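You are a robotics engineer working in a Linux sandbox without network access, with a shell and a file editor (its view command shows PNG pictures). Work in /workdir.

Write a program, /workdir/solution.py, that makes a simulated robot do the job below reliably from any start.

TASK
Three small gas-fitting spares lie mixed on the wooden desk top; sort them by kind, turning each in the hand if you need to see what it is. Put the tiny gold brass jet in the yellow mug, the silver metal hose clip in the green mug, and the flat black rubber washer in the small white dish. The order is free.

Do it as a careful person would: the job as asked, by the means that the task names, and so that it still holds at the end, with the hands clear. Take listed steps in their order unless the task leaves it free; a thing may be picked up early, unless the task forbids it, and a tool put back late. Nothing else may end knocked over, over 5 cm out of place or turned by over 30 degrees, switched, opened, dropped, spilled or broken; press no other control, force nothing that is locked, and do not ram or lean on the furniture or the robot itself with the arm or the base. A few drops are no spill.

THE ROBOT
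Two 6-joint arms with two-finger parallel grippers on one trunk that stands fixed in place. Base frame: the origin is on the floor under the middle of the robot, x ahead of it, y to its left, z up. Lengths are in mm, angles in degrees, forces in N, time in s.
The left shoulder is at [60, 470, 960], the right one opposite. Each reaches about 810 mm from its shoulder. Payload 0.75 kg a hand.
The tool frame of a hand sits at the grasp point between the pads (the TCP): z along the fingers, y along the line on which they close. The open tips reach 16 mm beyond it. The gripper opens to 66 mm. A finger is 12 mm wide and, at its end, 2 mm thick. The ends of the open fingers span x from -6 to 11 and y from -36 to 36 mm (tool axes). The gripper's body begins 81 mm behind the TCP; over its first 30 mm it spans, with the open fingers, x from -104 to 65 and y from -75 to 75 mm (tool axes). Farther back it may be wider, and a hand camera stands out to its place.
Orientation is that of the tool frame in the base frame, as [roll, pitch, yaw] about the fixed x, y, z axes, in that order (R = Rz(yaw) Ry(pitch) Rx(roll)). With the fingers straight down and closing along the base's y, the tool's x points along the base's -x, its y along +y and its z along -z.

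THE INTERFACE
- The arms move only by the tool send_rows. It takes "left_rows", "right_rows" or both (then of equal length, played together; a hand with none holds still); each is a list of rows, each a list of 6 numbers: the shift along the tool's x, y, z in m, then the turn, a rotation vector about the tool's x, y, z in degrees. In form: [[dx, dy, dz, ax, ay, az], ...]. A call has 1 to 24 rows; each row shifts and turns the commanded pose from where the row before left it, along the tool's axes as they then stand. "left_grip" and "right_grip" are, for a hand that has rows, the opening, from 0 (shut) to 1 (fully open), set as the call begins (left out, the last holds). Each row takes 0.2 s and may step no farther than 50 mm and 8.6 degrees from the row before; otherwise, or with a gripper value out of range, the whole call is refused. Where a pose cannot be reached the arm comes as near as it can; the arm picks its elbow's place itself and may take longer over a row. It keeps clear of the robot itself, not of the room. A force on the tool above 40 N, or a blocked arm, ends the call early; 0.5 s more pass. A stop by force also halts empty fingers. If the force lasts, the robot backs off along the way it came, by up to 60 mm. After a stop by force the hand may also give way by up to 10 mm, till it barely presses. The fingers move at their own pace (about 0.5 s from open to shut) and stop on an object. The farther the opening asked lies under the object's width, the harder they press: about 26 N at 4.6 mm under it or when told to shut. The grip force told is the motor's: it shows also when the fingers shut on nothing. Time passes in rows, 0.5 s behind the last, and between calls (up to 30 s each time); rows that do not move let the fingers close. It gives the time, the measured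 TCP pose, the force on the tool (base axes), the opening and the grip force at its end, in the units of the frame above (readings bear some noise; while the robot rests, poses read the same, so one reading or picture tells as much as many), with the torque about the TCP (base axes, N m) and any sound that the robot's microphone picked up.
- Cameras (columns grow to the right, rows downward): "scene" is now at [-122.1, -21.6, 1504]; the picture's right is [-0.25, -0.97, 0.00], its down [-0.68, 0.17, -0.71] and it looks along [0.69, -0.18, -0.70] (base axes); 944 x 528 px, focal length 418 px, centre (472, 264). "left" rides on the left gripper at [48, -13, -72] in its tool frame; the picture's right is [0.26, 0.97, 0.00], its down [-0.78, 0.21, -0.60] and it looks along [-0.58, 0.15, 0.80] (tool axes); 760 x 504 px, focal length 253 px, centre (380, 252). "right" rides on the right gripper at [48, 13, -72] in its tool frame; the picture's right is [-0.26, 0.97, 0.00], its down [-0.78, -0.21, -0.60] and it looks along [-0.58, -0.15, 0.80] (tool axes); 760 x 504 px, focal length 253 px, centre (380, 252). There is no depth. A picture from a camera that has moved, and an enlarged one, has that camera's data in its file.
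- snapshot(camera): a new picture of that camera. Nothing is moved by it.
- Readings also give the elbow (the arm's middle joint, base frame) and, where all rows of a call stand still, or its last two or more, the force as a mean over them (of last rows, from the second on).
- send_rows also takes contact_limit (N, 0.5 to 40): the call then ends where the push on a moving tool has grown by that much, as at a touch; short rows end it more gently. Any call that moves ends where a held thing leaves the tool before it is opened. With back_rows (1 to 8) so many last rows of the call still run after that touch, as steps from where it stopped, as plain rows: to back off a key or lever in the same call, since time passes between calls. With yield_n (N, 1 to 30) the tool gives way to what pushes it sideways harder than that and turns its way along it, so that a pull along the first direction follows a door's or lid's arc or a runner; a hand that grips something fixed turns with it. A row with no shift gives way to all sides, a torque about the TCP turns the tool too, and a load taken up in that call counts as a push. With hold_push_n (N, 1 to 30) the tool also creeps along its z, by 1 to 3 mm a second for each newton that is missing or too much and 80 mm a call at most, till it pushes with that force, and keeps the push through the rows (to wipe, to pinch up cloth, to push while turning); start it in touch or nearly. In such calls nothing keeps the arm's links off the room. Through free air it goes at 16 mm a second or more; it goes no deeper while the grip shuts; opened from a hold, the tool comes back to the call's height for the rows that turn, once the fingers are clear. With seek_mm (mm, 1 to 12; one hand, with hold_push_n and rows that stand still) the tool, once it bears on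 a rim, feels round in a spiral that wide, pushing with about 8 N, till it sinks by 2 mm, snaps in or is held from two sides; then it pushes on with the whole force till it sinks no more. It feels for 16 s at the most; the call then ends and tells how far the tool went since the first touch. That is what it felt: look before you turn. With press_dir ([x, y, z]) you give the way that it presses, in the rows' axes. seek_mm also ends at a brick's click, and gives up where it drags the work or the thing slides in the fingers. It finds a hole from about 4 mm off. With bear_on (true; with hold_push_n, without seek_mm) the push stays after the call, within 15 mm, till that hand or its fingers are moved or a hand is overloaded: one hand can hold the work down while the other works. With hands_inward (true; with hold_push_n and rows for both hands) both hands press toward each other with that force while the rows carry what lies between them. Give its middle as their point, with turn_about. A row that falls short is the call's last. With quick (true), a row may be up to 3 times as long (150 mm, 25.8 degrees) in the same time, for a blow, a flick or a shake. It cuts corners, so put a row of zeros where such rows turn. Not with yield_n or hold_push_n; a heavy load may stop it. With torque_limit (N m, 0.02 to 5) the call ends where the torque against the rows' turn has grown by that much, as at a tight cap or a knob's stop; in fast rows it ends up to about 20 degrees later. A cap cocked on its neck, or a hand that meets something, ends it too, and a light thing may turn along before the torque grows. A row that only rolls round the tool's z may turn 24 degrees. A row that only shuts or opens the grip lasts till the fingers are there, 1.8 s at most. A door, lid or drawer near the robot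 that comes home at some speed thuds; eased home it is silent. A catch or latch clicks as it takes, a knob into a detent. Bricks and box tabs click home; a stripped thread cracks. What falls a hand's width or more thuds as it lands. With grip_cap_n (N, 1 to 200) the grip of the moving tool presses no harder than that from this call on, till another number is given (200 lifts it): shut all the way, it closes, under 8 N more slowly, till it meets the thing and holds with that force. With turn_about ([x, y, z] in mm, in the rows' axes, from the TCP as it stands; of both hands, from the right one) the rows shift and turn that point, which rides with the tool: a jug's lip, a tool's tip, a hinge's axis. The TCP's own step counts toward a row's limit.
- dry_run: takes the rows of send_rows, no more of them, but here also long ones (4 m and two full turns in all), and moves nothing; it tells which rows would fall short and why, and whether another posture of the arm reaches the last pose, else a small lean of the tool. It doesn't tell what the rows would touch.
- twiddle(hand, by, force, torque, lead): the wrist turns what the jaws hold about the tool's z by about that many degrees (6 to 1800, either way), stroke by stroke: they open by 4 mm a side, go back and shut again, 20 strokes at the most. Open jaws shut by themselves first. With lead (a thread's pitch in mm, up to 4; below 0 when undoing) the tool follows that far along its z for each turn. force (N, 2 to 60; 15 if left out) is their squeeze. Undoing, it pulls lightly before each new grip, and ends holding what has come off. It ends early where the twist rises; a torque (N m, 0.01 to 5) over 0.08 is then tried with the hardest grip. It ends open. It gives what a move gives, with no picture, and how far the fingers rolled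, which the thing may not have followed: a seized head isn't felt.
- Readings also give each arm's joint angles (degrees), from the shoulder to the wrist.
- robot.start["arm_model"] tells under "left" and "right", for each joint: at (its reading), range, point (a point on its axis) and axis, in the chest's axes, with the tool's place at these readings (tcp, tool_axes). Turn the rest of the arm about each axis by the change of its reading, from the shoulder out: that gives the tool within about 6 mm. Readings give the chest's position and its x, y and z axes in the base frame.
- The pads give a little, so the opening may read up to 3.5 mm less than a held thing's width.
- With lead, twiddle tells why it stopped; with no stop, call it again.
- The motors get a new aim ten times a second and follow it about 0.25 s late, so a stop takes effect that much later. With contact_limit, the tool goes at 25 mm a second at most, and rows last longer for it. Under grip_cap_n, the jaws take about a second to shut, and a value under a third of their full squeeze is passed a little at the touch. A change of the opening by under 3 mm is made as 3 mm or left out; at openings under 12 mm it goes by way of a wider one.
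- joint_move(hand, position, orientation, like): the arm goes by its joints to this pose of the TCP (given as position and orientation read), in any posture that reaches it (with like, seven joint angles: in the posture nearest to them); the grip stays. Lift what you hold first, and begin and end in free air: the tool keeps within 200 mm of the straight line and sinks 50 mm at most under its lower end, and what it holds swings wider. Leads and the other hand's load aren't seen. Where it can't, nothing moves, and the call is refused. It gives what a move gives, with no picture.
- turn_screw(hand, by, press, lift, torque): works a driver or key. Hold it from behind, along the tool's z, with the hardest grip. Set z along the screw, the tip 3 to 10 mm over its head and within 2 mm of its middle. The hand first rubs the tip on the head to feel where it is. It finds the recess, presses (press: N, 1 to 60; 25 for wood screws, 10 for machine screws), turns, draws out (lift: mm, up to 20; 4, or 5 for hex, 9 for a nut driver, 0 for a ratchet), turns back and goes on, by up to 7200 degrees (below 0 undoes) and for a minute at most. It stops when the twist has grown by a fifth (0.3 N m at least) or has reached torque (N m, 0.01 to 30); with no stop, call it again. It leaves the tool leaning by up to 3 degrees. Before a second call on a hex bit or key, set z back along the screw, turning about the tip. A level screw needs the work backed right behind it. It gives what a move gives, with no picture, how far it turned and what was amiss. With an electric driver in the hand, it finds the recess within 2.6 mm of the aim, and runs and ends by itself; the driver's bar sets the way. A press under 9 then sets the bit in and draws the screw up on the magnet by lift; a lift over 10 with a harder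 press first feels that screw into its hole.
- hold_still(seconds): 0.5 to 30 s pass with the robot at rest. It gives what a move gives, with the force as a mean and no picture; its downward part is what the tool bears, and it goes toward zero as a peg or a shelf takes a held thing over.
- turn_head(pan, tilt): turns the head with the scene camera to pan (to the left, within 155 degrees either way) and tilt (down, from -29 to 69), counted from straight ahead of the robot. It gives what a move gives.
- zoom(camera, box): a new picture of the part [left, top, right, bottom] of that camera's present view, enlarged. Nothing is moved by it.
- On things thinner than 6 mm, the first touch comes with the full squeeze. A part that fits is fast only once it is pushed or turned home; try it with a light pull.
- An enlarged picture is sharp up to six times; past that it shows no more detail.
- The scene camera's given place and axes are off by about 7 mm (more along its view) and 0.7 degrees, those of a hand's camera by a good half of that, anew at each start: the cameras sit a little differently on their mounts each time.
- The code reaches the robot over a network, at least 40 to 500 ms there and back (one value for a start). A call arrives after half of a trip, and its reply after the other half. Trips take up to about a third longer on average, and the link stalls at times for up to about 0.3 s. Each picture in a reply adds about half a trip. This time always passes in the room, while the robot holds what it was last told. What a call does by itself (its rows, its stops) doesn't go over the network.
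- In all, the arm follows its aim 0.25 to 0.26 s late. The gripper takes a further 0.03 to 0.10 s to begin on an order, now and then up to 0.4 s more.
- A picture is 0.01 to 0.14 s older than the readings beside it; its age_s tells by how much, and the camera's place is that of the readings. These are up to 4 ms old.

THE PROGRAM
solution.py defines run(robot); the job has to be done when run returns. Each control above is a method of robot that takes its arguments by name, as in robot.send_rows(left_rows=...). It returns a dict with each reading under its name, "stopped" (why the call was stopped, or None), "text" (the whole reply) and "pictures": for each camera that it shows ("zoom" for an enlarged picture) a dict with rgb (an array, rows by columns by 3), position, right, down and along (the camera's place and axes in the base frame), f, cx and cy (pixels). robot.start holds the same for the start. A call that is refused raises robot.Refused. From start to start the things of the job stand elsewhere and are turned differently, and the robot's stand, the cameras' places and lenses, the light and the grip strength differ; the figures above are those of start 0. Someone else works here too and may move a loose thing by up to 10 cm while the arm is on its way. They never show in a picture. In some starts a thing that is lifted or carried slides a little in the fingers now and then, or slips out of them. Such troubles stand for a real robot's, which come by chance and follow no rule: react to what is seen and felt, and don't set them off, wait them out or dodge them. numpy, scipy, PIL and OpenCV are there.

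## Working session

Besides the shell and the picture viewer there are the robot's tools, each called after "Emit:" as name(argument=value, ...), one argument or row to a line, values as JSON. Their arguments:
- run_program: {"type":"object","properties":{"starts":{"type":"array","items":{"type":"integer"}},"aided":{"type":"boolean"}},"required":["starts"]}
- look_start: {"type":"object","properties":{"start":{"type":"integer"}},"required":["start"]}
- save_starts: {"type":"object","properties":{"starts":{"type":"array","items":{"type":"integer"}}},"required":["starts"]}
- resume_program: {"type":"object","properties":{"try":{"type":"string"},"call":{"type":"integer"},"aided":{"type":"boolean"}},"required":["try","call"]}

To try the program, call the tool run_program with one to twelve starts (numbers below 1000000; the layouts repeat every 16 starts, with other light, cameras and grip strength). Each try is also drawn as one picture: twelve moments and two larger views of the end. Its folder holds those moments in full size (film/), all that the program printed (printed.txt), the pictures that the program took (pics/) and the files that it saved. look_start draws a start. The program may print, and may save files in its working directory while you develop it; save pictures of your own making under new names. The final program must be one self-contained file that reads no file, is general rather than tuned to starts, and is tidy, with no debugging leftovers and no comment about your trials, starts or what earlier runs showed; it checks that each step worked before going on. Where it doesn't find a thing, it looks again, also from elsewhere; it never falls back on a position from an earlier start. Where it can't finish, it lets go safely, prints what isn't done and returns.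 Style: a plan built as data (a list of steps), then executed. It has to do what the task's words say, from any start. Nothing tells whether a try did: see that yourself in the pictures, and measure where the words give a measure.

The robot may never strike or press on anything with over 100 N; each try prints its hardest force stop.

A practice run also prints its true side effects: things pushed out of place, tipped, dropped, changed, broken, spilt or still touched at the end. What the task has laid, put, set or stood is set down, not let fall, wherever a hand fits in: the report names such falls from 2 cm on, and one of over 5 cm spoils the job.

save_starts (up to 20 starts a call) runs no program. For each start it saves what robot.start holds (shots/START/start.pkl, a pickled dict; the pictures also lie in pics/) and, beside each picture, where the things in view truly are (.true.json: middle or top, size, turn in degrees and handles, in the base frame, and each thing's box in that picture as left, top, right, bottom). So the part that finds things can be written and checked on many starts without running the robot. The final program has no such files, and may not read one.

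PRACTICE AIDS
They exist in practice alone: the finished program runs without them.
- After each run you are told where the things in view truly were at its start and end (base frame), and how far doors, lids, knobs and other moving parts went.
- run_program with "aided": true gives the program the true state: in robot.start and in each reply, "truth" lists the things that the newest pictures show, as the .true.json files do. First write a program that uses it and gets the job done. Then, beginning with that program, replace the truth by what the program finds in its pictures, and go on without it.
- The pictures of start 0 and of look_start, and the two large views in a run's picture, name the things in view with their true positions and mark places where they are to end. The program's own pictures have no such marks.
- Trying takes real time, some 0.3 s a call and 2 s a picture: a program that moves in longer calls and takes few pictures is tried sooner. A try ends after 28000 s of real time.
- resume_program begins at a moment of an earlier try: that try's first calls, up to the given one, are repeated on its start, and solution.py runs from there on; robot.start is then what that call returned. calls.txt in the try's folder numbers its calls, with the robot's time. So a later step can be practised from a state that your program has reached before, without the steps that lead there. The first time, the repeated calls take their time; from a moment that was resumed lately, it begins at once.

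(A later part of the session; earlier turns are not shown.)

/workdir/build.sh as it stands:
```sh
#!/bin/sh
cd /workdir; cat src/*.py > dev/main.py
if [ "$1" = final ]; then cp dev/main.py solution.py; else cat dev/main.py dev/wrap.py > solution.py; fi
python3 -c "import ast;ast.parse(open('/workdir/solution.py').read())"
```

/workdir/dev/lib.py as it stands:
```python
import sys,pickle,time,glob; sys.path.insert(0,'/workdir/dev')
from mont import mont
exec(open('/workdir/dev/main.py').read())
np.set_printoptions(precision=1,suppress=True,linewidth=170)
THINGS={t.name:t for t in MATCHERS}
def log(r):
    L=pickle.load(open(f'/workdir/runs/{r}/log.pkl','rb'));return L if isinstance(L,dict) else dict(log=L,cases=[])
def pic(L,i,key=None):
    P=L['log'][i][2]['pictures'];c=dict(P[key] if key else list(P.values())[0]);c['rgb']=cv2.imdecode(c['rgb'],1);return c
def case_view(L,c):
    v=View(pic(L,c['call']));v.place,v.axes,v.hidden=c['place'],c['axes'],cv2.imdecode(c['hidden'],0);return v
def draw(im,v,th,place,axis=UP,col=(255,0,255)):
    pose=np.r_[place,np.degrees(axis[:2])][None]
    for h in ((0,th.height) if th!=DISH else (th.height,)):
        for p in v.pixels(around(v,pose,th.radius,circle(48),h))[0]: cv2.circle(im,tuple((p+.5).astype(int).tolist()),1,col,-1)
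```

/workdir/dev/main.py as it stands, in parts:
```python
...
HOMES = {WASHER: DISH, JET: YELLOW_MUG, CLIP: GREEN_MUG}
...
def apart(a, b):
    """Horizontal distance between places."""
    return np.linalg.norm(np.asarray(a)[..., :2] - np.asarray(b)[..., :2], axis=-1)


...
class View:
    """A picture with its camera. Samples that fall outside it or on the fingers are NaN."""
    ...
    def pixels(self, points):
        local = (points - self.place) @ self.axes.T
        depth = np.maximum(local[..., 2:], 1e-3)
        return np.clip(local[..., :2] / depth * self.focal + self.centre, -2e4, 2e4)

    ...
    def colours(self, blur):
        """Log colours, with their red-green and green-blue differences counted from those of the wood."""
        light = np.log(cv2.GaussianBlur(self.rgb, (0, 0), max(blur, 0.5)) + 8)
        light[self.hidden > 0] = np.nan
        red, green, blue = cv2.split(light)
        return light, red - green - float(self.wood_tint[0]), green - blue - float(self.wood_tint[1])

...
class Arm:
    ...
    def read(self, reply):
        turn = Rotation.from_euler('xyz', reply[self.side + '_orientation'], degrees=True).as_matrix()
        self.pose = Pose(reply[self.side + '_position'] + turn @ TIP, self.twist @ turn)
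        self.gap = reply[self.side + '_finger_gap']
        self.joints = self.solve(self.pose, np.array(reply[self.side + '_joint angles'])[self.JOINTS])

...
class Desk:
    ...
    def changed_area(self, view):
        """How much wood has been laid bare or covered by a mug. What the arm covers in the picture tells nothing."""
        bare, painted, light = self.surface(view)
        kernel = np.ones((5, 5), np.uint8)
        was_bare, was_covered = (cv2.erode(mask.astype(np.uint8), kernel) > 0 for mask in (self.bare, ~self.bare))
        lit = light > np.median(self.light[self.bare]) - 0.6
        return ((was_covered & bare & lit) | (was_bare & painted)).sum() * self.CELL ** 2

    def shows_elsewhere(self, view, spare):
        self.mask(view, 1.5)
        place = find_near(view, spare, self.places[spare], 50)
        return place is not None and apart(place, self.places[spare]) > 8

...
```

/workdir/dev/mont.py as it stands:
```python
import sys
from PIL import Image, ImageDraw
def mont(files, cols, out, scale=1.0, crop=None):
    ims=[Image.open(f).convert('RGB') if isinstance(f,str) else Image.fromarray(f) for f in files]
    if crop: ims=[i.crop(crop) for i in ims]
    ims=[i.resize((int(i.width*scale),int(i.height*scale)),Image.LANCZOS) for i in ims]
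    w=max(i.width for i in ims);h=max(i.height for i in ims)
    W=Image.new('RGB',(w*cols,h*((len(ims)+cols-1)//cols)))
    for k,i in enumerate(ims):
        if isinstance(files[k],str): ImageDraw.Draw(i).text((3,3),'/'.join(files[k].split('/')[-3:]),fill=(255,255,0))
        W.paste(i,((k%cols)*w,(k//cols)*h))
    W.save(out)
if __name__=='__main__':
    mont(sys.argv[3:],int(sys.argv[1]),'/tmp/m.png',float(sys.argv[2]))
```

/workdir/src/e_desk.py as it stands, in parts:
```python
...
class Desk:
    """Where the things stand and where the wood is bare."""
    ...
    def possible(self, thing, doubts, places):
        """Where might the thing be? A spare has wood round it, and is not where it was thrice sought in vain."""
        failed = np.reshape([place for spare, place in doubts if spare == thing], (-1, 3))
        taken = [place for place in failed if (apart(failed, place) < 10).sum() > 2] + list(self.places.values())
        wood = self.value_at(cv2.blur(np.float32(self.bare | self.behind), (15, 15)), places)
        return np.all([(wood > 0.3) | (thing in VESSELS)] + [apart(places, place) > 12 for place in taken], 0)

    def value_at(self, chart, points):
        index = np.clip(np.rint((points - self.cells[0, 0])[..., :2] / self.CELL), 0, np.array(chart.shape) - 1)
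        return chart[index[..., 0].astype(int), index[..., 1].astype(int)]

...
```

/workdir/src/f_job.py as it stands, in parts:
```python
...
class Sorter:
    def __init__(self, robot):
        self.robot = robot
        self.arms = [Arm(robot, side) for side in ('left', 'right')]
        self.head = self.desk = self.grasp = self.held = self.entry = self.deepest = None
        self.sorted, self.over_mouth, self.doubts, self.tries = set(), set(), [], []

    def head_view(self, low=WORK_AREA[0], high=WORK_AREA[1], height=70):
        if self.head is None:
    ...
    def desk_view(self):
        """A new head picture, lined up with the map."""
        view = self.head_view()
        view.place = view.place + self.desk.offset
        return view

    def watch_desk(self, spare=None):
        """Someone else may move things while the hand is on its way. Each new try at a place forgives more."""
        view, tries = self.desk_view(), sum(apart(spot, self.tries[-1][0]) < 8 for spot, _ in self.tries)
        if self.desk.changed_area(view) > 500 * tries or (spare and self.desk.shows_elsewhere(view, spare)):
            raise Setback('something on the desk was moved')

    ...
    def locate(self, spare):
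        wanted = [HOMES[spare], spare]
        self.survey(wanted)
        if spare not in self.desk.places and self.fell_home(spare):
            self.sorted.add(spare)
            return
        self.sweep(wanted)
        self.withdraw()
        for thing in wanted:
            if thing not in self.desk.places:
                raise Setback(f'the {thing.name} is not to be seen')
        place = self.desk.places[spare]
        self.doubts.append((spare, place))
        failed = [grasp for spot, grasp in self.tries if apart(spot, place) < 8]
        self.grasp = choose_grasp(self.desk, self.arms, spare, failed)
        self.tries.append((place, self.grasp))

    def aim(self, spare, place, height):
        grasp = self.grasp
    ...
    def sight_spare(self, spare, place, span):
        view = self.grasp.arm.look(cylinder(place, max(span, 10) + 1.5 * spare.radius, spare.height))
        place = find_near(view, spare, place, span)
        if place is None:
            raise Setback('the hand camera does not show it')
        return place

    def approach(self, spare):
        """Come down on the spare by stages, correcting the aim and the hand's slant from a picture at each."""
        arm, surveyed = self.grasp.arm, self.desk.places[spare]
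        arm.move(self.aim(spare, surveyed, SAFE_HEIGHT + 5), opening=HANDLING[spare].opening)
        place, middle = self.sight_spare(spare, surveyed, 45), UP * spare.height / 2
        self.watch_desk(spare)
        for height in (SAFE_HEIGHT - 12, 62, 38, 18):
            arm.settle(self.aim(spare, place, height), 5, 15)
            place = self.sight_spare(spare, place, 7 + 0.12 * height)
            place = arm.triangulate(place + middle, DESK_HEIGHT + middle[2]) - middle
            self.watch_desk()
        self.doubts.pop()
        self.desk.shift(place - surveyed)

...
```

View /tmp/m.png

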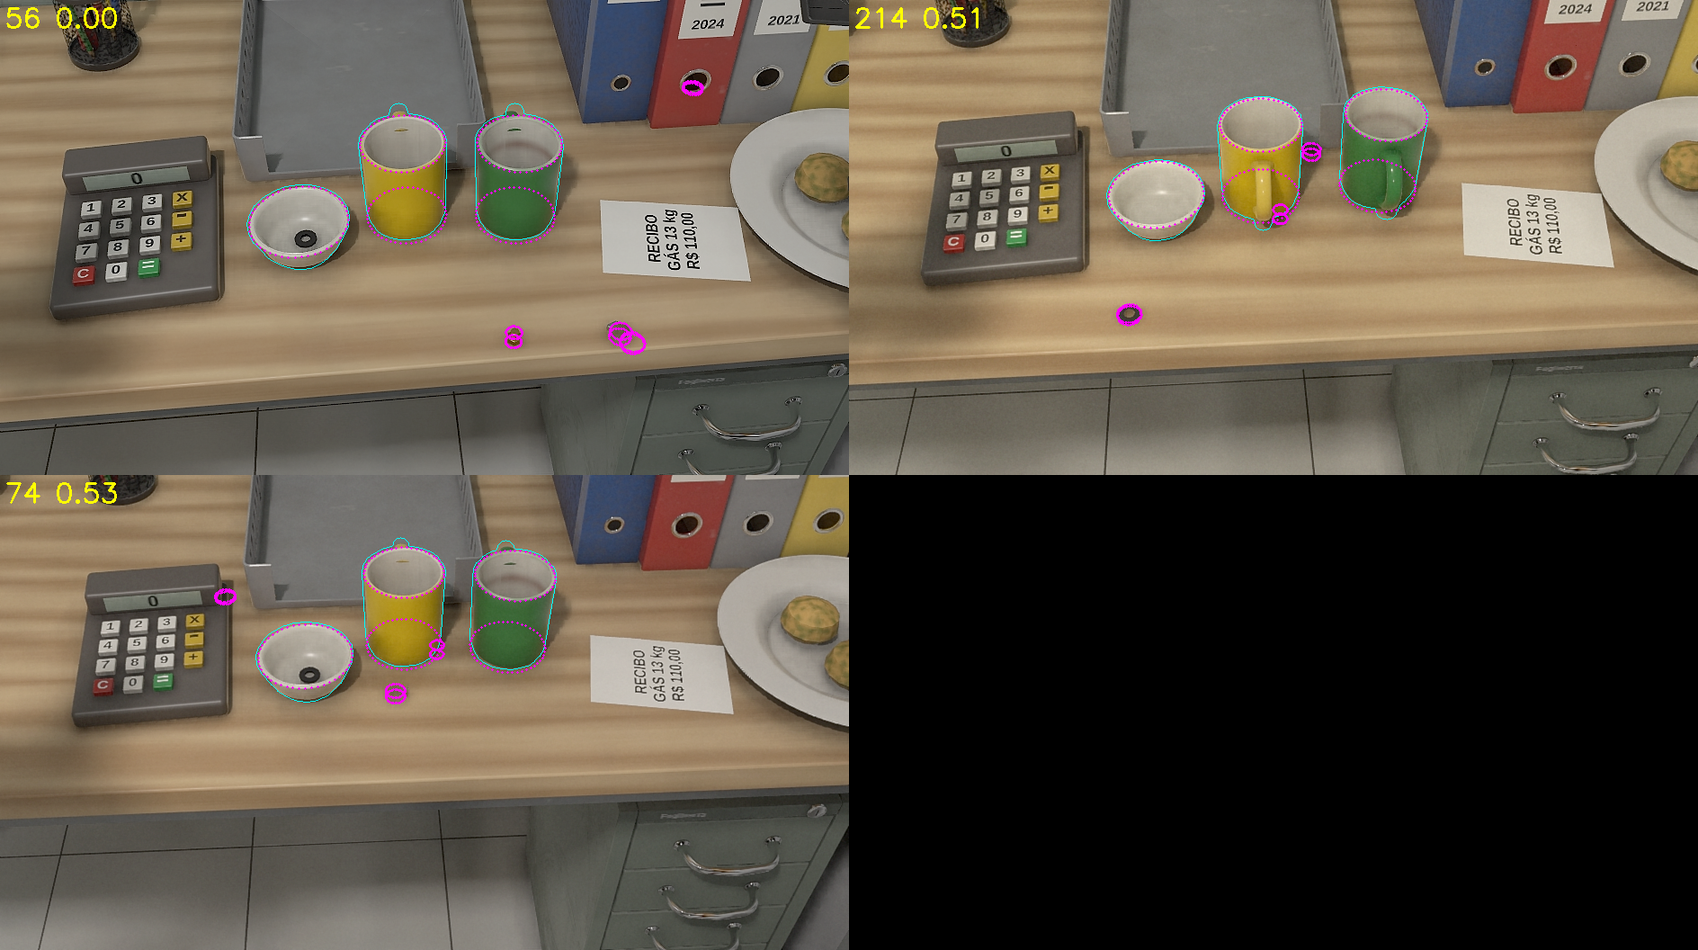

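```bash
cd /workdir/dev; python3 - <<'EOF'
from lib import *
L=log('021_start114');v=View(pic(L,56));d=Desk(v,800.)
p=np.array([[724,-371,800.]])
w=cv2.blur(np.float32(d.bare | d.behind), (15, 15));print(d.value_at(w,p),v.wood_tint)
light,warm,gold=v.colours(1.5);px=v.pixels(p)[0].astype(int);print(px,warm[px[1]+20,px[0]],gold[px[1]+20,px[0]])
im=pic(L,56)['rgb'].copy()
for q in v.pixels(d.cells[d.bare]): im[int(q[1]),int(np.clip(q[0],0,943))]=(0,255,0)
cv2.imwrite('/tmp/m.png',cv2.resize(im[:250,560:,::-1],None,fx=3,fy=3,interpolation=cv2.INTER_NEAREST))
c=[c for c in L['cases'] if c['call']==56 and c['thing']=='rubber washer'][0];print(c['found'],c['low'],c['high'])
EOF
```

```text
[0.2] (np.float32(0.1944654), np.float32(0.31837153))
[769  98] 0.831162 -0.14182591
[ 723.9 -371.2  800. ] [ 340.5 -380.   800. ] [739.5 289.  800. ]
```

View /tmp/m.png

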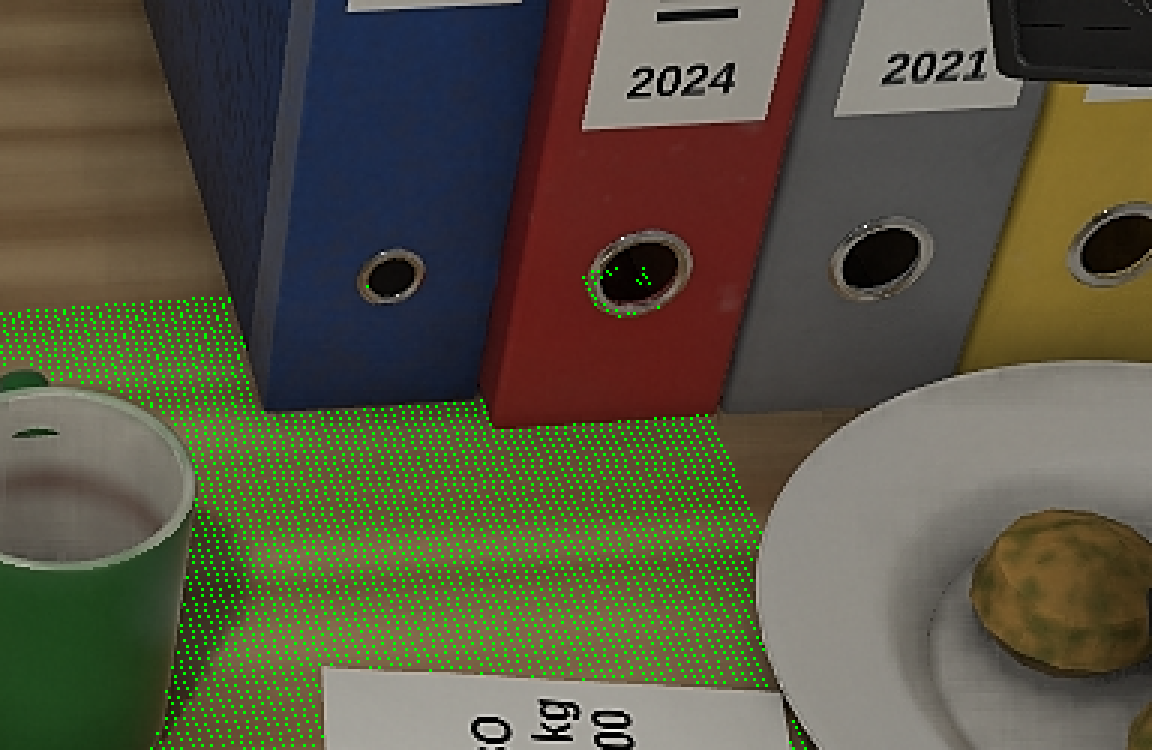

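```bash
cd /workdir; python3 - <<'EOF'
p='src/e_desk.py';s=open(p).read()
s=s.replace('''        wood = self.value_at(cv2.blur(np.float32(self.bare | self.behind), (15, 15)), places)
        return np.all([(wood > 0.3) |''','''        wood = self.value_at(cv2.blur(cv2.erode(np.float32(self.bare | self.behind), None), (15, 15)), places)
        return np.all([(wood > 0.25) |''')
open(p,'w').write(s)
EOF
./build.sh; cd dev; cat r2.py; timeout 560 python3 r2.py 021_start114 020_start106 020_start102 021_start139 019_start25 2>&1 | tail -30
```

```text
# whole survey on logged overview pictures: what is found, against truth
from lib import *
import warnings;warnings.simplefilter('ignore')
from multiprocessing import Pool
NAMES={'hose clip':'hose clip','brass jet':'brass jet','rubber washer':'gas washer'}
_s=search;S=[]
def search(v,t,p,st):
    r=_s(v,t,p,st);S.append((t.name,r,len(p)));return r
import lib;lib.search=search
def job(r):
    L=log(r);out=[];T={};calls={c['call'] for c in L['cases'] if c['thing']=='brass jet' and c['high'][0]-c['low'][0]>300};seen=set()
    for i,(n,k,rep) in enumerate(L['log']):
        T.update({t['name']:np.array(t['centre'],float) for t in rep.get('truth',[])})
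        if i not in calls or k['camera']!='scene' or k['box'][2]-k['box'][0]<300: continue
        now={t['name']:np.array(t['centre'],float) for t in rep.get('truth',[])}
        key=tuple(tuple((now.get(n,np.zeros(3))//8).astype(int)) for n in NAMES.values())
        if key in seen: continue
        seen.add(key);v=View(pic(L,i));d=Desk(v,800.);S.clear();d.add(v,HOMES,caution=0.1)
        for nm,s,n in S:
            if n<2000 or s.place is None: continue
            t=now.get(NAMES[nm]);on=t is not None and t[2]<808 and not (nm[0]=='r' and 803<t[2]<809)
            out.append((nm,on,on and apart(t,s.place)<25,round(s.match,2),r[1:].replace('_start','s'),i,s.place[:2].astype(int).tolist()))
    return out
if __name__=='__main__':
    R=sum(Pool(4).map(job,sys.argv[1:]),[])
    for nm in NAMES:
        print(nm,'true',len([x for x in R if x[0]==nm and x[2]]),sorted([x[3:6] for x in R if x[0]==nm and x[2]])[:5]);print('   false',sorted([x[3:] for x in R if x[0]==nm and not x[2]])[::-1][:5])
hose clip true 10 [(0.53, '21s139', 74), (0.54, '21s139', 42), (0.55, '21s139', 7), (0.67, '20s102', 7), (0.68, '20s102', 65)]
   false [(0.5, '20s102', 506, [654, -98]), (0.49, '20s102', 154, [654, -99]), (0.44, '20s102', 382, [654, -98]), (0.39, '20s102', 213, [655, -99]), (0.33, '21s139', 125, [691, -92])]
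brass jet true 8 [(0.68, '19s25', 7), (0.68, '19s25', 80), (0.7, '19s25', 122), (0.7, '19s25', 153), (0.73, '20s102', 7)]
   false [(0.19, '20s102', 506, [568, -67]), (0.14, '20s102', 382, [560, -62]), (0.14, '20s102', 213, [578, -75]), (0.14, '20s102', 109, [562, -63]), (0.13, '20s102', 154, [560, -61])]
rubber washer true 9 [(0.95, '19s25', 7), (0.95, '20s102', 7), (0.95, '20s102', 65), (0.95, '20s102', 109), (0.95, '20s102', 154)]
   false [(0.35, '21s139', 125, [718, 156]), (0.35, '19s25', 122, [651, 159]), (0.34, '19s25', 153, [651, 159]), (0.33, '19s25', 200, [652, 159]), (0.33, '19s25', 80, [652, 159])]
```

```bash
cd /workdir/dev; python3 - <<'EOF'
from lib import *
import os
for r in sorted(os.listdir('../runs')):
    if not r.startswith(('019','020','021')) or not os.path.exists(f'../runs/{r}/log.pkl'): continue
    L=log(r);o=[]
    for c in L['cases']:
        n,k,rep=L['log'][c['call']]
        if c['thing']=='hose clip' and k.get('camera')=='scene' and k['box'][2]-k['box'][0]<300 and c['found'] is not None:
            t=[t for t in rep.get('truth',[]) if t['name']=='hose clip']
            o.append((c['call'],round(c['match'],2),c['found'][:2].astype(int).tolist(),bool(t and apart(t[0]['centre'],c['found'])<25)))
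    if o: print(r,*o)
EOF
```

```text
020_start101 (7, 0.79, [413, -99], True) (40, 0.79, [413, -99], True) (73, 0.81, [413, -99], True) (75, 0.79, [413, -99], True) (107, 0.35, [623, -216], False)
020_start105 (7, 0.73, [489, -172], True) (19, 0.74, [489, -172], True) (67, 0.73, [489, -173], True) (69, 0.69, [489, -172], True) (99, 0.31, [618, -222], False) (100, 0.37, [481, 260], False) (134, 0.3, [620, -105], False) (169, 0.29, [481, 261], False) (170, 0.31, [632, -108], False) (215, 0.29, [481, 260], False)
020_start106 (7, 0.68, [470, -184], True) (43, 0.68, [471, -185], True) (83, 0.69, [471, -185], True) (85, 0.69, [470, -184], True) (115, 0.27, [562, 25], False)
020_start108 (7, 0.88, [444, -22], True) (42, 0.88, [444, -22], True) (74, 0.88, [444, -22], True) (76, 0.88, [444, -22], True) (106, 0.38, [637, -88], False)
020_start109 (7, 0.78, [435, -63], True) (40, 0.78, [435, -63], True) (75, 0.78, [435, -63], True) (77, 0.78, [435, -63], True) (110, 0.33, [651, -96], False)
021_start114 (7, 0.7, [388, -211], False) (56, 0.7, [388, -211], False) (89, 0.69, [388, -211], False) (91, 0.7, [388, -211], False) (124, 0.31, [612, -88], False) (125, 0.3, [595, -83], False) (135, 0.33, [594, -83], False)
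021_start123 (74, 0.17, [541, -287], False) (75, 0.79, [563, -22], True)
021_start139 (75, 0.16, [434, -99], False) (76, 0.76, [558, -25], True)
```

```bash
cd /workdir/dev; python3 - <<'EOF'
from lib import *
import os
O=[]
for r in sorted(os.listdir('../runs')):
    if r[:3]<'013' or not os.path.exists(f'../runs/{r}/log.pkl'): continue
    L=log(r)
    for c in L['cases']:
        n,k,rep=L['log'][c['call']]
        if k.get('camera') in('left','right') and n=='zoom' and 84<c['high'][0]-c['low'][0]<92 and c['match']>.6 and THINGS[c['thing']] in HOMES:
            e=c['found']-(c['high']+c['low'])/2;O.append((round(np.abs(e[:2]).max()),r,c['thing'],e[:2].round().tolist()))
O.sort(reverse=True);print(len(O),np.percentile([o[0] for o in O],[50,90,97]));print(*O[:10],sep='\n')
EOF
```

```text
167 [ 8.  19.4 26. ]
(33, '013_start15', 'hose clip', [-33.0, -9.0])
(29, '021_start134', 'rubber washer', [1.0, -29.0])
(27, '021_start116', 'hose clip', [27.0, -13.0])
(27, '015_start5', 'rubber washer', [-27.0, 10.0])
(26, '021_start134', 'brass jet', [-0.0, -26.0])
(26, '021_start114', 'hose clip', [26.0, -8.0])
(25, '021_start114', 'brass jet', [25.0, -9.0])
(24, '020_start107', 'hose clip', [-24.0, 9.0])
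(24, '020_start104', 'rubber washer', [24.0, -10.0])
(24, '019_start25', 'hose clip', [24.0, -9.0])
```

```bash
cd /workdir; python3 - <<'EOF'
p='src/f_job.py';s=open(p).read()
s=s.replace('''        """Someone else may move things while the hand is on its way. Each new try at a place forgives more."""
        view, tries = self.desk_view(), sum(apart(spot, self.tries[-1][0]) < 8 for spot, _ in self.tries)
        if self.desk.changed_area(view) > 500 * tries or (spare and self.desk.shows_elsewhere(view, spare)):
''','''        """Someone else may move things while the hand is on its way."""
        view = self.desk_view()
        if self.desk.changed_area(view) > 500 * self.leeway or (spare and self.desk.shows_elsewhere(view, spare)):
''')
s=s.replace('''        self.tries.append((place, self.grasp))
''','''        self.tries.append((place, self.grasp))
        self.leeway = min(1 + len(failed) / 2, 2)
''')
s=s.replace("self.sight_spare(spare, surveyed, 45)","self.sight_spare(spare, surveyed, 45 * self.leeway)")
s=s.replace('''        self.sorted, self.over_mouth, self.doubts, self.tries = set(), set(), [], []
''','''        self.sorted, self.over_mouth, self.doubts, self.tries = set(), set(), [], []
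        self.leeway = 1.0    # grows with each failed try at the same place
''')
open(p,'w').write(s)
EOF
./build.sh; awk 'length>120' dev/main.py
```

```text
(no output)
```

Emit:
run_program(
  starts=[134,150,151,152,153,154,155,156,157,158,159,160],
  aided=true,
)

```text
start 134: the program ran to its end; ended at 251 s after 160 calls; force stops 0; side effects: none; picture: runs/022_start134/film.png
truly, at the start (base frame, mm): brass jet middle [483.0, 33.0, 806.0], turned 178.0 degrees; mug middle [569.0, -33.0, 847.0], turned 179.0 degrees; hose clip middle [481.0, -169.0, 804.0], turned 92.0 degrees; mug middle [576.0, -154.0, 847.0], turned 180.0 degrees; gas washer middle [442.0, 124.0, 801.0], turned -135.0 degrees; small dish middle [560.0, 70.0, 818.0], turned -90.0 degrees; gas receipt middle [530.0, -300.0, 800.0], its own corners [[469.0, -360.0, 800.0], [567.0, -378.0, 800.0], [591.0, -240.0, 800.0], [493.0, -222.0, 800.0]], 100% lying open; calculator equals key middle [518.0, 201.0, 825.0], slid to -0.0 (shut 0.0, open 3.0); calculator zero key middle [516.0, 230.0, 825.0], slid to -0.0 (shut 0.0, open 3.0); calculator clear key middle [514.0, 259.0, 825.0], slid to -0.0 (shut 0.0, open 3.0); calculator plus key middle [549.0, 175.0, 825.0], slid to -0.0 (shut 0.0, open 3.0); calculator nine key middle [547.0, 204.0, 825.0], slid to -0.0 (shut 0.0, open 3.0); calculator eight key middle [545.0, 232.0, 825.0], slid to -0.0 (shut 0.0, open 3.0); calculator seven key middle [543.0, 261.0, 825.0], slid to -0.0 (shut 0.0, open 3.0); calculator minus key middle [578.0, 177.0, 825.0], slid to -0.0 (shut 0.0, open 3.0); calculator six key middle [576.0, 206.0, 825.0], slid to -0.0 (shut 0.0, open 3.0)
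truly, at the end (base frame, mm): brass jet middle [575.0, -31.0, 814.0], turned -149.0 degrees; mug middle [569.0, -33.0, 847.0], turned 179.0 degrees; mug middle [576.0, -154.0, 847.0], turned 180.0 degrees; gas washer middle [568.0, 67.0, 805.0], turned -114.0 degrees; small dish middle [560.0, 70.0, 818.0], turned -90.0 degrees; calculator clear key middle [514.0, 259.0, 825.0], slid to -0.0 (shut 0.0, open 3.0); calculator zero key middle [516.0, 230.0, 825.0], slid to -0.0 (shut 0.0, open 3.0); garlic roll middle [508.0, -491.0, 823.0]; gas receipt middle [530.0, -300.0, 800.0], its own corners [[469.0, -360.0, 800.0], [567.0, -378.0, 800.0], [591.0, -240.0, 800.0], [493.0, -222.0, 800.0]], 100% lying open; calculator seven key middle [543.0, 261.0, 825.0], slid to -0.0 (shut 0.0, open 3.0); calculator equals key middle [518.0, 201.0, 825.0], slid to -0.0 (shut 0.0, open 3.0); calculator eight key middle [545.0, 232.0, 825.0], slid to -0.0 (shut 0.0, open 3.0); calculator nine key middle [547.0, 204.0, 825.0], slid to -0.0 (shut 0.0, open 3.0); calculator four key middle [571.0, 263.0, 825.0], slid to -0.0 (shut 0.0, open 3.0); calculator five key middle [574.0, 234.0, 825.0], slid to -0.0 (shut 0.0, open 3.0); calculator plus key middle [549.0, 175.0, 825.0], slid to -0.0 (shut 0.0, open 3.0)
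truly, parts that move: calculator equals key slides from 0 (shut) to 3 (open) mm: -0 at the start, -0 to -0 on the way, -0 at the end; calculator zero key slides from 0 (shut) to 3 (open) mm: -0 at the start, -0 to -0 on the way, -0 at the end; calculator clear key slides from 0 (shut) to 3 (open) mm: -0 at the start, -0 to -0 on the way, -0 at the end; calculator plus key slides from 0 (shut) to 3 (open) mm: -0 at the start, -0 to -0 on the way, -0 at the end; calculator nine key slides from 0 (shut) to 3 (open) mm: -0 at the start, -0 to -0 on the way, -0 at the end; calculator eight key slides from 0 (shut) to 3 (open) mm: -0 at the start, -0 to -0 on the way, -0 at the end; calculator seven key slides from 0 (shut) to 3 (open) mm: -0 at the start, -0 to -0 on the way, -0 at the end; calculator minus key slides from 0 (shut) to 3 (open) mm: -0 at the start, -0 to -0 on the way, -0 at the end
Done: rubber washer into the white dish
Done: brass jet into the yellow mug
Done: hose clip into the green mug
calls 160 pics 54 cpu 20

start 150: the program ran to its end; ended at 228 s after 159 calls; force stops 0; side effects: none; picture: runs/022_start150/film.png
truly, at the start (base frame, mm): brass jet middle [483.0, 33.0, 806.0], turned 178.0 degrees; mug middle [569.0, -33.0, 847.0], turned 179.0 degrees; hose clip middle [481.0, -169.0, 804.0], turned 92.0 degrees; mug middle [576.0, -154.0, 847.0], turned 180.0 degrees; gas washer middle [442.0, 124.0, 801.0], turned -135.0 degrees; small dish middle [560.0, 70.0, 818.0], turned -90.0 degrees; calculator equals key middle [518.0, 202.0, 825.0], slid to -0.0 (shut 0.0, open 3.0); calculator zero key middle [516.0, 231.0, 825.0], slid to -0.0 (shut 0.0, open 3.0); calculator clear key middle [514.0, 259.0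, 825.0], slid to -0.0 (shut 0.0, open 3.0); gas receipt middle [530.0, -300.0, 800.0], its own corners [[469.0, -360.0, 800.0], [567.0, -378.0, 800.0], [591.0, -240.0, 800.0], [493.0, -222.0, 800.0]], 100% lying open; calculator plus key middle [549.0, 175.0, 825.0], slid to -0.0 (shut 0.0, open 3.0); calculator nine key middle [547.0, 204.0, 825.0], slid to -0.0 (shut 0.0, open 3.0); calculator eight key middle [545.0, 233.0, 825.0], slid to -0.0 (shut 0.0, open 3.0); calculator seven key middle [543.0, 261.0, 825.0], slid to -0.0 (shut 0.0, open 3.0); calculator minus key middle [578.0, 177.0, 825.0], slid to -0.0 (shut 0.0, open 3.0); calculator six key middle [575.0, 206.0, 825.0], slid to -0.0 (shut 0.0, open 3.0)
truly, at the end (base frame, mm): mug middle [569.0, -33.0, 847.0], turned 179.0 degrees; hose clip middle [609.0, -152.0, 811.0], turned 55.0 degrees; mug middle [576.0, -154.0, 847.0], turned 180.0 degrees; gas washer middle [560.0, 67.0, 805.0], turned -134.0 degrees; small dish middle [560.0, 70.0, 818.0], turned -90.0 degrees; calculator clear key middle [514.0, 259.0, 825.0], slid to -0.0 (shut 0.0, open 3.0); calculator zero key middle [516.0, 231.0, 825.0], slid to -0.0 (shut 0.0, open 3.0); garlic roll middle [508.0, -491.0, 823.0]; gas receipt middle [530.0, -300.0, 800.0], its own corners [[469.0, -360.0, 800.0], [567.0, -378.0, 800.0], [591.0, -240.0, 800.0], [493.0, -222.0, 800.0]], 100% lying open; calculator seven key middle [543.0, 261.0, 825.0], slid to -0.0 (shut 0.0, open 3.0); calculator equals key middle [518.0, 202.0, 825.0], slid to -0.0 (shut 0.0, open 3.0); calculator eight key middle [545.0, 233.0, 825.0], slid to -0.0 (shut 0.0, open 3.0); calculator nine key middle [547.0, 204.0, 825.0], slid to -0.0 (shut 0.0, open 3.0); calculator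 four key middle [571.0, 264.0, 825.0], slid to -0.0 (shut 0.0, open 3.0); calculator five key middle [573.0, 235.0, 825.0], slid to -0.0 (shut 0.0, open 3.0); calculator plus key middle [549.0, 175.0, 825.0], slid to -0.0 (shut 0.0, open 3.0)
truly, parts that move: calculator equals key slides from 0 (shut) to 3 (open) mm: -0 at the start, -0 to -0 on the way, -0 at the end; calculator zero key slides from 0 (shut) to 3 (open) mm: -0 at the start, -0 to -0 on the way, -0 at the end; calculator clear key slides from 0 (shut) to 3 (open) mm: -0 at the start, -0 to -0 on the way, -0 at the end; calculator plus key slides from 0 (shut) to 3 (open) mm: -0 at the start, -0 to -0 on the way, -0 at the end; calculator nine key slides from 0 (shut) to 3 (open) mm: -0 at the start, -0 to -0 on the way, -0 at the end; calculator eight key slides from 0 (shut) to 3 (open) mm: -0 at the start, -0 to -0 on the way, -0 at the end; calculator seven key slides from 0 (shut) to 3 (open) mm: -0 at the start, -0 to -0 on the way, -0 at the end; calculator minus key slides from 0 (shut) to 3 (open) mm: -0 at the start, -0 to -0 on the way, -0 at the end
hose clip: the hand camera does not show it
Done: rubber washer into the white dish
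Done: brass jet into the yellow mug
Done: hose clip into the green mug
calls 159 pics 55 cpu 25

start 151: the program ran to its end; ended at 204 s after 148 calls; force stops 0; side effects: none; picture: runs/022_start151/film.png
truly, at the start (base frame, mm): brass jet middle [480.0, -151.0, 806.0], turned 83.0 degrees; mug middle [608.0, -40.0, 847.0], turned 0.0 degrees; hose clip middle [502.0, -83.0, 804.0], turned 63.0 degrees; mug middle [598.0, -150.0, 847.0], turned 0.0 degrees; gas washer middle [483.0, 75.0, 801.0], turned 40.0 degrees; small dish middle [560.0, 70.0, 818.0], turned -90.0 degrees; calculator equals key middle [518.0, 202.0, 825.0], slid to -0.0 (shut 0.0, open 3.0); calculator zero key middle [516.0, 231.0, 825.0], slid to -0.0 (shut 0.0, open 3.0); calculator clear key middle [514.0, 259.0, 825.0], slid to -0.0 (shut 0.0, open 3.0); calculator plus key middle [549.0, 175.0, 825.0], slid to -0.0 (shut 0.0, open 3.0); gas receipt middle [530.0, -300.0, 800.0], its own corners [[469.0, -360.0, 800.0], [567.0, -378.0, 800.0], [591.0, -240.0, 800.0], [493.0, -222.0, 800.0]], 100% lying open; calculator nine key middle [547.0, 204.0, 825.0], slid to -0.0 (shut 0.0, open 3.0); calculator eight key middle [545.0, 233.0, 825.0], slid to -0.0 (shut 0.0, open 3.0); calculator seven key middle [543.0, 261.0, 825.0], slid to -0.0 (shut 0.0, open 3.0); calculator minus key middle [578.0, 177.0, 825.0], slid to -0.0 (shut 0.0, open 3.0); calculator six key middle [575.0, 206.0, 825.0], slid to -0.0 (shut 0.0, open 3.0)
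truly, at the end (base frame, mm): mug middle [608.0, -40.0, 847.0], turned 0.0 degrees; hose clip middle [586.0, -146.0, 811.0], turned 87.0 degrees; mug middle [598.0, -150.0, 847.0], turned 0.0 degrees; gas washer middle [597.0, 70.0, 805.0], turned 17.0 degrees; small dish middle [597.0, 71.0, 818.0], turned -90.0 degrees; calculator clear key middle [514.0, 259.0, 825.0], slid to -0.0 (shut 0.0, open 3.0); calculator zero key middle [516.0, 231.0, 825.0], slid to -0.0 (shut 0.0, open 3.0); calculator seven key middle [543.0, 261.0, 825.0], slid to -0.0 (shut 0.0, open 3.0); calculator equals key middle [518.0, 202.0, 825.0], slid to -0.0 (shut 0.0, open 3.0); gas receipt middle [530.0, -300.0, 800.0], its own corners [[469.0, -360.0, 800.0], [567.0, -378.0, 800.0], [591.0, -240.0, 800.0], [493.0, -222.0, 800.0]], 100% lying open; garlic roll middle [508.0, -491.0, 823.0]; calculator eight key middle [545.0, 233.0, 825.0], slid to -0.0 (shut 0.0, open 3.0); calculator nine key middle [547.0, 204.0, 825.0], slid to -0.0 (shut 0.0, open 3.0); calculator four key middle [571.0, 264.0, 825.0], slid to -0.0 (shut 0.0, open 3.0); calculator five key middle [573.0, 235.0, 825.0], slid to -0.0 (shut 0.0, open 3.0); calculator plus key middle [549.0, 175.0, 825.0], slid to -0.0 (shut 0.0, open 3.0)
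truly, parts that move: calculator equals key slides from 0 (shut) to 3 (open) mm: -0 at the start, -0 to -0 on the way, -0 at the end; calculator zero key slides from 0 (shut) to 3 (open) mm: -0 at the start, -0 to -0 on the way, -0 at the end; calculator clear key slides from 0 (shut) to 3 (open) mm: -0 at the start, -0 to -0 on the way, -0 at the end; calculator plus key slides from 0 (shut) to 3 (open) mm: -0 at the start, -0 to -0 on the way, -0 at the end; calculator nine key slides from 0 (shut) to 3 (open) mm: -0 at the start, -0 to -0 on the way, -0 at the end; calculator eight key slides from 0 (shut) to 3 (open) mm: -0 at the start, -0 to -0 on the way, -0 at the end; calculator seven key slides from 0 (shut) to 3 (open) mm: -0 at the start, -0 to -0 on the way, -0 at the end; calculator minus key slides from 0 (shut) to 3 (open) mm: -0 at the start, -0 to -0 on the way, -0 at the end
Done: rubber washer into the white dish
Done: brass jet into the yellow mug
Done: hose clip into the green mug
calls 148 pics 53 cpu 21

start 152: the program ran to its end; ended at 248 s after 147 calls; force stops 0; side effects: none; picture: runs/022_start152/film.png
truly, at the start (base frame, mm): brass jet middle [412.0, -145.0, 806.0], turned -47.0 degrees; mug middle [608.0, -40.0, 847.0], turned 0.0 degrees; hose clip middle [486.0, -153.0, 804.0], turned -120.0 degrees; mug middle [598.0, -150.0, 847.0], turned 0.0 degrees; gas washer middle [470.0, 57.0, 801.0], turned 98.0 degrees; small dish middle [560.0, 70.0, 818.0], turned -90.0 degrees; calculator equals key middle [518.0, 201.0, 825.0], slid to -0.0 (shut 0.0, open 3.0); calculator zero key middle [516.0, 230.0, 825.0], slid to -0.0 (shut 0.0, open 3.0); calculator plus key middle [549.0, 175.0, 825.0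], slid to -0.0 (shut 0.0, open 3.0); calculator clear key middle [514.0, 259.0, 825.0], slid to -0.0 (shut 0.0, open 3.0); calculator nine key middle [547.0, 204.0, 825.0], slid to -0.0 (shut 0.0, open 3.0); gas receipt middle [530.0, -300.0, 800.0], its own corners [[469.0, -360.0, 800.0], [567.0, -378.0, 800.0], [591.0, -240.0, 800.0], [493.0, -222.0, 800.0]], 100% lying open; calculator eight key middle [545.0, 232.0, 825.0], slid to -0.0 (shut 0.0, open 3.0); calculator minus key middle [578.0, 177.0, 825.0], slid to -0.0 (shut 0.0, open 3.0); calculator seven key middle [543.0, 261.0, 825.0], slid to -0.0 (shut 0.0, open 3.0); calculator six key middle [576.0, 206.0, 825.0], slid to -0.0 (shut 0.0, open 3.0)
truly, at the end (base frame, mm): mug middle [608.0, -40.0, 847.0], turned 0.0 degrees; hose clip middle [589.0, -142.0, 811.0], turned -109.0 degrees; mug middle [598.0, -150.0, 847.0], turned 0.0 degrees; gas washer middle [568.0, 64.0, 805.0], turned 77.0 degrees; small dish middle [560.0, 70.0, 818.0], turned -90.0 degrees; calculator clear key middle [514.0, 259.0, 825.0], slid to -0.0 (shut 0.0, open 3.0); calculator zero key middle [516.0, 230.0, 825.0], slid to -0.0 (shut 0.0, open 3.0); garlic roll middle [508.0, -491.0, 823.0]; gas receipt middle [530.0, -300.0, 800.0], its own corners [[469.0, -360.0, 800.0], [567.0, -378.0, 800.0], [591.0, -240.0, 800.0], [493.0, -222.0, 800.0]], 100% lying open; calculator equals key middle [518.0, 201.0, 825.0], slid to -0.0 (shut 0.0, open 3.0); calculator seven key middle [543.0, 261.0, 825.0], slid to -0.0 (shut 0.0, open 3.0); calculator eight key middle [545.0, 232.0, 825.0], slid to -0.0 (shut 0.0, open 3.0); calculator nine key middle [547.0, 204.0, 825.0], slid to -0.0 (shut 0.0, open 3.0); calculator four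 key middle [571.0, 263.0, 825.0], slid to -0.0 (shut 0.0, open 3.0); calculator five key middle [574.0, 234.0, 825.0], slid to -0.0 (shut 0.0, open 3.0); dinner plate middle [550.0, -500.0, 812.0], turned -90.0 degrees
truly, parts that move: calculator equals key slides from 0 (shut) to 3 (open) mm: -0 at the start, -0 to -0 on the way, -0 at the end; calculator zero key slides from 0 (shut) to 3 (open) mm: -0 at the start, -0 to -0 on the way, -0 at the end; calculator plus key slides from 0 (shut) to 3 (open) mm: -0 at the start, -0 to -0 on the way, -0 at the end; calculator clear key slides from 0 (shut) to 3 (open) mm: -0 at the start, -0 to -0 on the way, -0 at the end; calculator nine key slides from 0 (shut) to 3 (open) mm: -0 at the start, -0 to -0 on the way, -0 at the end; calculator eight key slides from 0 (shut) to 3 (open) mm: -0 at the start, -0 to -0 on the way, -0 at the end; calculator minus key slides from 0 (shut) to 3 (open) mm: -0 at the start, -0 to -0 on the way, -0 at the end; calculator seven key slides from 0 (shut) to 3 (open) mm: -0 at the start, -0 to -0 on the way, -0 at the end
brass jet: the hand camera does not show it
Done: rubber washer into the white dish
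Done: brass jet into the yellow mug
Done: hose clip into the green mug
calls 147 pics 60 cpu 25

start 153: the program ran to its end; ended at 329 s after 217 calls; force stops 0; side effects: none; picture: runs/022_start153/film.png
truly, at the start (base frame, mm): brass jet middle [493.0, 89.0, 806.0], turned -136.0 degrees; mug middle [608.0, -40.0, 847.0], turned 0.0 degrees; hose clip middle [492.0, -161.0, 804.0], turned 124.0 degrees; mug middle [598.0, -150.0, 847.0], turned 0.0 degrees; gas washer middle [486.0, 11.0, 801.0], turned 160.0 degrees; small dish middle [573.0, 65.0, 818.0], turned 2.0 degrees; calculator equals key middle [518.0, 201.0, 825.0], slid to -0.0 (shut 0.0, open 3.0); calculator zero key middle [516.0, 230.0, 825.0], slid to -0.0 (shut 0.0, open 3.0); calculator clear key middle [514.0, 259.0, 825.0], slid to -0.0 (shut 0.0, open 3.0); calculator plus key middle [549.0, 175.0, 825.0], slid to -0.0 (shut 0.0, open 3.0); calculator nine key middle [547.0, 204.0, 825.0], slid to -0.0 (shut 0.0, open 3.0); calculator eight key middle [545.0, 232.0, 825.0], slid to -0.0 (shut 0.0, open 3.0); calculator seven key middle [543.0, 261.0, 825.0], slid to -0.0 (shut 0.0, open 3.0); calculator minus key middle [578.0, 177.0, 825.0], slid to -0.0 (shut 0.0, open 3.0); calculator six key middle [576.0, 206.0, 825.0], slid to -0.0 (shut 0.0, open 3.0); calculator five key middle [574.0, 234.0, 825.0], slid to -0.0 (shut 0.0, open 3.0)
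truly, at the end (base frame, mm): mug middle [608.0, -40.0, 847.0], turned 0.0 degrees; mug middle [598.0, -150.0, 847.0], turned 0.0 degrees; gas washer middle [571.0, 62.0, 805.0], turned 118.0 degrees; small dish middle [573.0, 65.0, 818.0], turned 2.0 degrees; calculator clear key middle [514.0, 259.0, 825.0], slid to -0.0 (shut 0.0, open 3.0); calculator zero key middle [516.0, 230.0, 825.0], slid to -0.0 (shut 0.0, open 3.0); calculator seven key middle [543.0, 261.0, 825.0], slid to -0.0 (shut 0.0, open 3.0); calculator equals key middle [518.0, 201.0, 825.0], slid to -0.0 (shut 0.0, open 3.0); garlic roll middle [508.0, -491.0, 823.0]; gas receipt middle [530.0, -300.0, 800.0], its own corners [[469.0, -360.0, 800.0], [567.0, -378.0, 800.0], [591.0, -240.0, 800.0], [493.0, -222.0, 800.0]], 100% lying open; calculator eight key middle [545.0, 232.0, 825.0], slid to -0.0 (shut 0.0, open 3.0); calculator nine key middle [547.0, 204.0, 825.0], slid to -0.0 (shut 0.0, open 3.0); calculator four key middle [571.0, 263.0, 825.0], slid to -0.0 (shut 0.0, open 3.0); calculator five key middle [574.0, 234.0, 825.0], slid to -0.0 (shut 0.0, open 3.0); calculator plus key middle [549.0, 175.0, 825.0], slid to -0.0 (shut 0.0, open 3.0); calculator six key middle [576.0, 206.0, 825.0], slid to -0.0 (shut 0.0, open 3.0)
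truly, parts that move: calculator equals key slides from 0 (shut) to 3 (open) mm: -0 at the start, -0 to -0 on the way, -0 at the end; calculator zero key slides from 0 (shut) to 3 (open) mm: -0 at the start, -0 to -0 on the way, -0 at the end; calculator clear key slides from 0 (shut) to 3 (open) mm: -0 at the start, -0 to -0 on the way, -0 at the end; calculator plus key slides from 0 (shut) to 3 (open) mm: -0 at the start, -0 to -0 on the way, -0 at the end; calculator nine key slides from 0 (shut) to 3 (open) mm: -0 at the start, -0 to -0 on the way, -0 at the end; calculator eight key slides from 0 (shut) to 3 (open) mm: -0 at the start, -0 to -0 on the way, -0 at the end; calculator seven key slides from 0 (shut) to 3 (open) mm: -0 at the start, -0 to -0 on the way, -0 at the end; calculator minus key slides from 0 (shut) to 3 (open) mm: -0 at the start, -0 to -0 on the way, -0 at the end
rubber washer: it slipped out of the fingers
brass jet: it was put down for the other hand
Done: rubber washer into the white dish
Done: brass jet into the yellow mug
Done: hose clip into the green mug
calls 217 pics 80 cpu 29

start 154: the program ran to its end; ended at 174 s after 122 calls; force stops 0; side effects: none; picture: runs/022_start154/film.png
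truly, at the start (base frame, mm): brass jet middle [442.0, -119.0, 806.0], turned 25.0 degrees; mug middle [608.0, -40.0, 847.0], turned 0.0 degrees; hose clip middle [479.0, -182.0, 804.0], turned 27.0 degrees; mug middle [568.0, -138.0, 847.0], turned -5.0 degrees; gas washer middle [467.0, 75.0, 801.0], turned 127.0 degrees; small dish middle [560.0, 70.0, 818.0], turned -90.0 degrees; calculator equals key middle [518.0, 201.0, 825.0], slid to -0.0 (shut 0.0, open 3.0); calculator zero key middle [516.0, 230.0, 825.0], slid to -0.0 (shut 0.0, open 3.0); calculator plus key middle [549.0, 175.0, 825.0], slid to -0.0 (shut 0.0, open 3.0); calculator clear key middle [514.0, 259.0, 825.0], slid to -0.0 (shut 0.0, open 3.0); calculator nine key middle [547.0, 204.0, 825.0], slid to -0.0 (shut 0.0, open 3.0); calculator eight key middle [545.0, 232.0, 825.0], slid to -0.0 (shut 0.0, open 3.0); calculator seven key middle [543.0, 261.0, 825.0], slid to -0.0 (shut 0.0, open 3.0); calculator minus key middle [578.0, 177.0, 825.0], slid to -0.0 (shut 0.0, open 3.0); gas receipt middle [530.0, -300.0, 800.0], its own corners [[469.0, -360.0, 800.0], [567.0, -378.0, 800.0], [591.0, -240.0, 800.0], [493.0, -222.0, 800.0]], 100% lying open; calculator six key middle [576.0, 206.0, 825.0], slid to -0.0 (shut 0.0, open 3.0)
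truly, at the end (base frame, mm): mug middle [608.0, -40.0, 847.0], turned 0.0 degrees; mug middle [568.0, -138.0, 847.0], turned -5.0 degrees; gas washer middle [567.0, 65.0, 805.0], turned 121.0 degrees; small dish middle [560.0, 70.0, 818.0], turned -90.0 degrees; calculator clear key middle [514.0, 259.0, 825.0], slid to -0.0 (shut 0.0, open 3.0); calculator zero key middle [516.0, 230.0, 825.0], slid to -0.0 (shut 0.0, open 3.0); calculator equals key middle [518.0, 201.0, 825.0], slid to -0.0 (shut 0.0, open 3.0); calculator seven key middle [543.0, 261.0, 825.0], slid to -0.0 (shut 0.0, open 3.0); garlic roll middle [508.0, -491.0, 823.0]; gas receipt middle [530.0, -300.0, 800.0], its own corners [[469.0, -360.0, 800.0], [567.0, -378.0, 800.0], [591.0, -240.0, 800.0], [493.0, -222.0, 800.0]], 100% lying open; calculator eight key middle [545.0, 232.0, 825.0], slid to -0.0 (shut 0.0, open 3.0); calculator nine key middle [547.0, 204.0, 825.0], slid to -0.0 (shut 0.0, open 3.0); calculator four key middle [571.0, 263.0, 825.0], slid to -0.0 (shut 0.0, open 3.0); calculator plus key middle [549.0, 175.0, 825.0], slid to -0.0 (shut 0.0, open 3.0); calculator five key middle [574.0, 234.0, 825.0], slid to -0.0 (shut 0.0, open 3.0); calculator six key middle [576.0, 206.0, 825.0], slid to -0.0 (shut 0.0, open 3.0)
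truly, parts that move: calculator equals key slides from 0 (shut) to 3 (open) mm: -0 at the start, -0 to -0 on the way, -0 at the end; calculator zero key slides from 0 (shut) to 3 (open) mm: -0 at the start, -0 to -0 on the way, -0 at the end; calculator plus key slides from 0 (shut) to 3 (open) mm: -0 at the start, -0 to -0 on the way, -0 at the end; calculator clear key slides from 0 (shut) to 3 (open) mm: -0 at the start, -0 to -0 on the way, -0 at the end; calculator nine key slides from 0 (shut) to 3 (open) mm: -0 at the start, -0 to -0 on the way, -0 at the end; calculator eight key slides from 0 (shut) to 3 (open) mm: -0 at the start, -0 to -0 on the way, -0 at the end; calculator seven key slides from 0 (shut) to 3 (open) mm: -0 at the start, -0 to -0 on the way, -0 at the end; calculator minus key slides from 0 (shut) to 3 (open) mm: -0 at the start, -0 to -0 on the way, -0 at the end
Done: rubber washer into the white dish
Done: brass jet into the yellow mug
Done: hose clip into the green mug
calls 122 pics 49 cpu 19

start 155: the program ran to its end; ended at 486 s after 287 calls; force stops 0; side effects: herb dish was pushed out of place; picture: runs/022_start155/film.png
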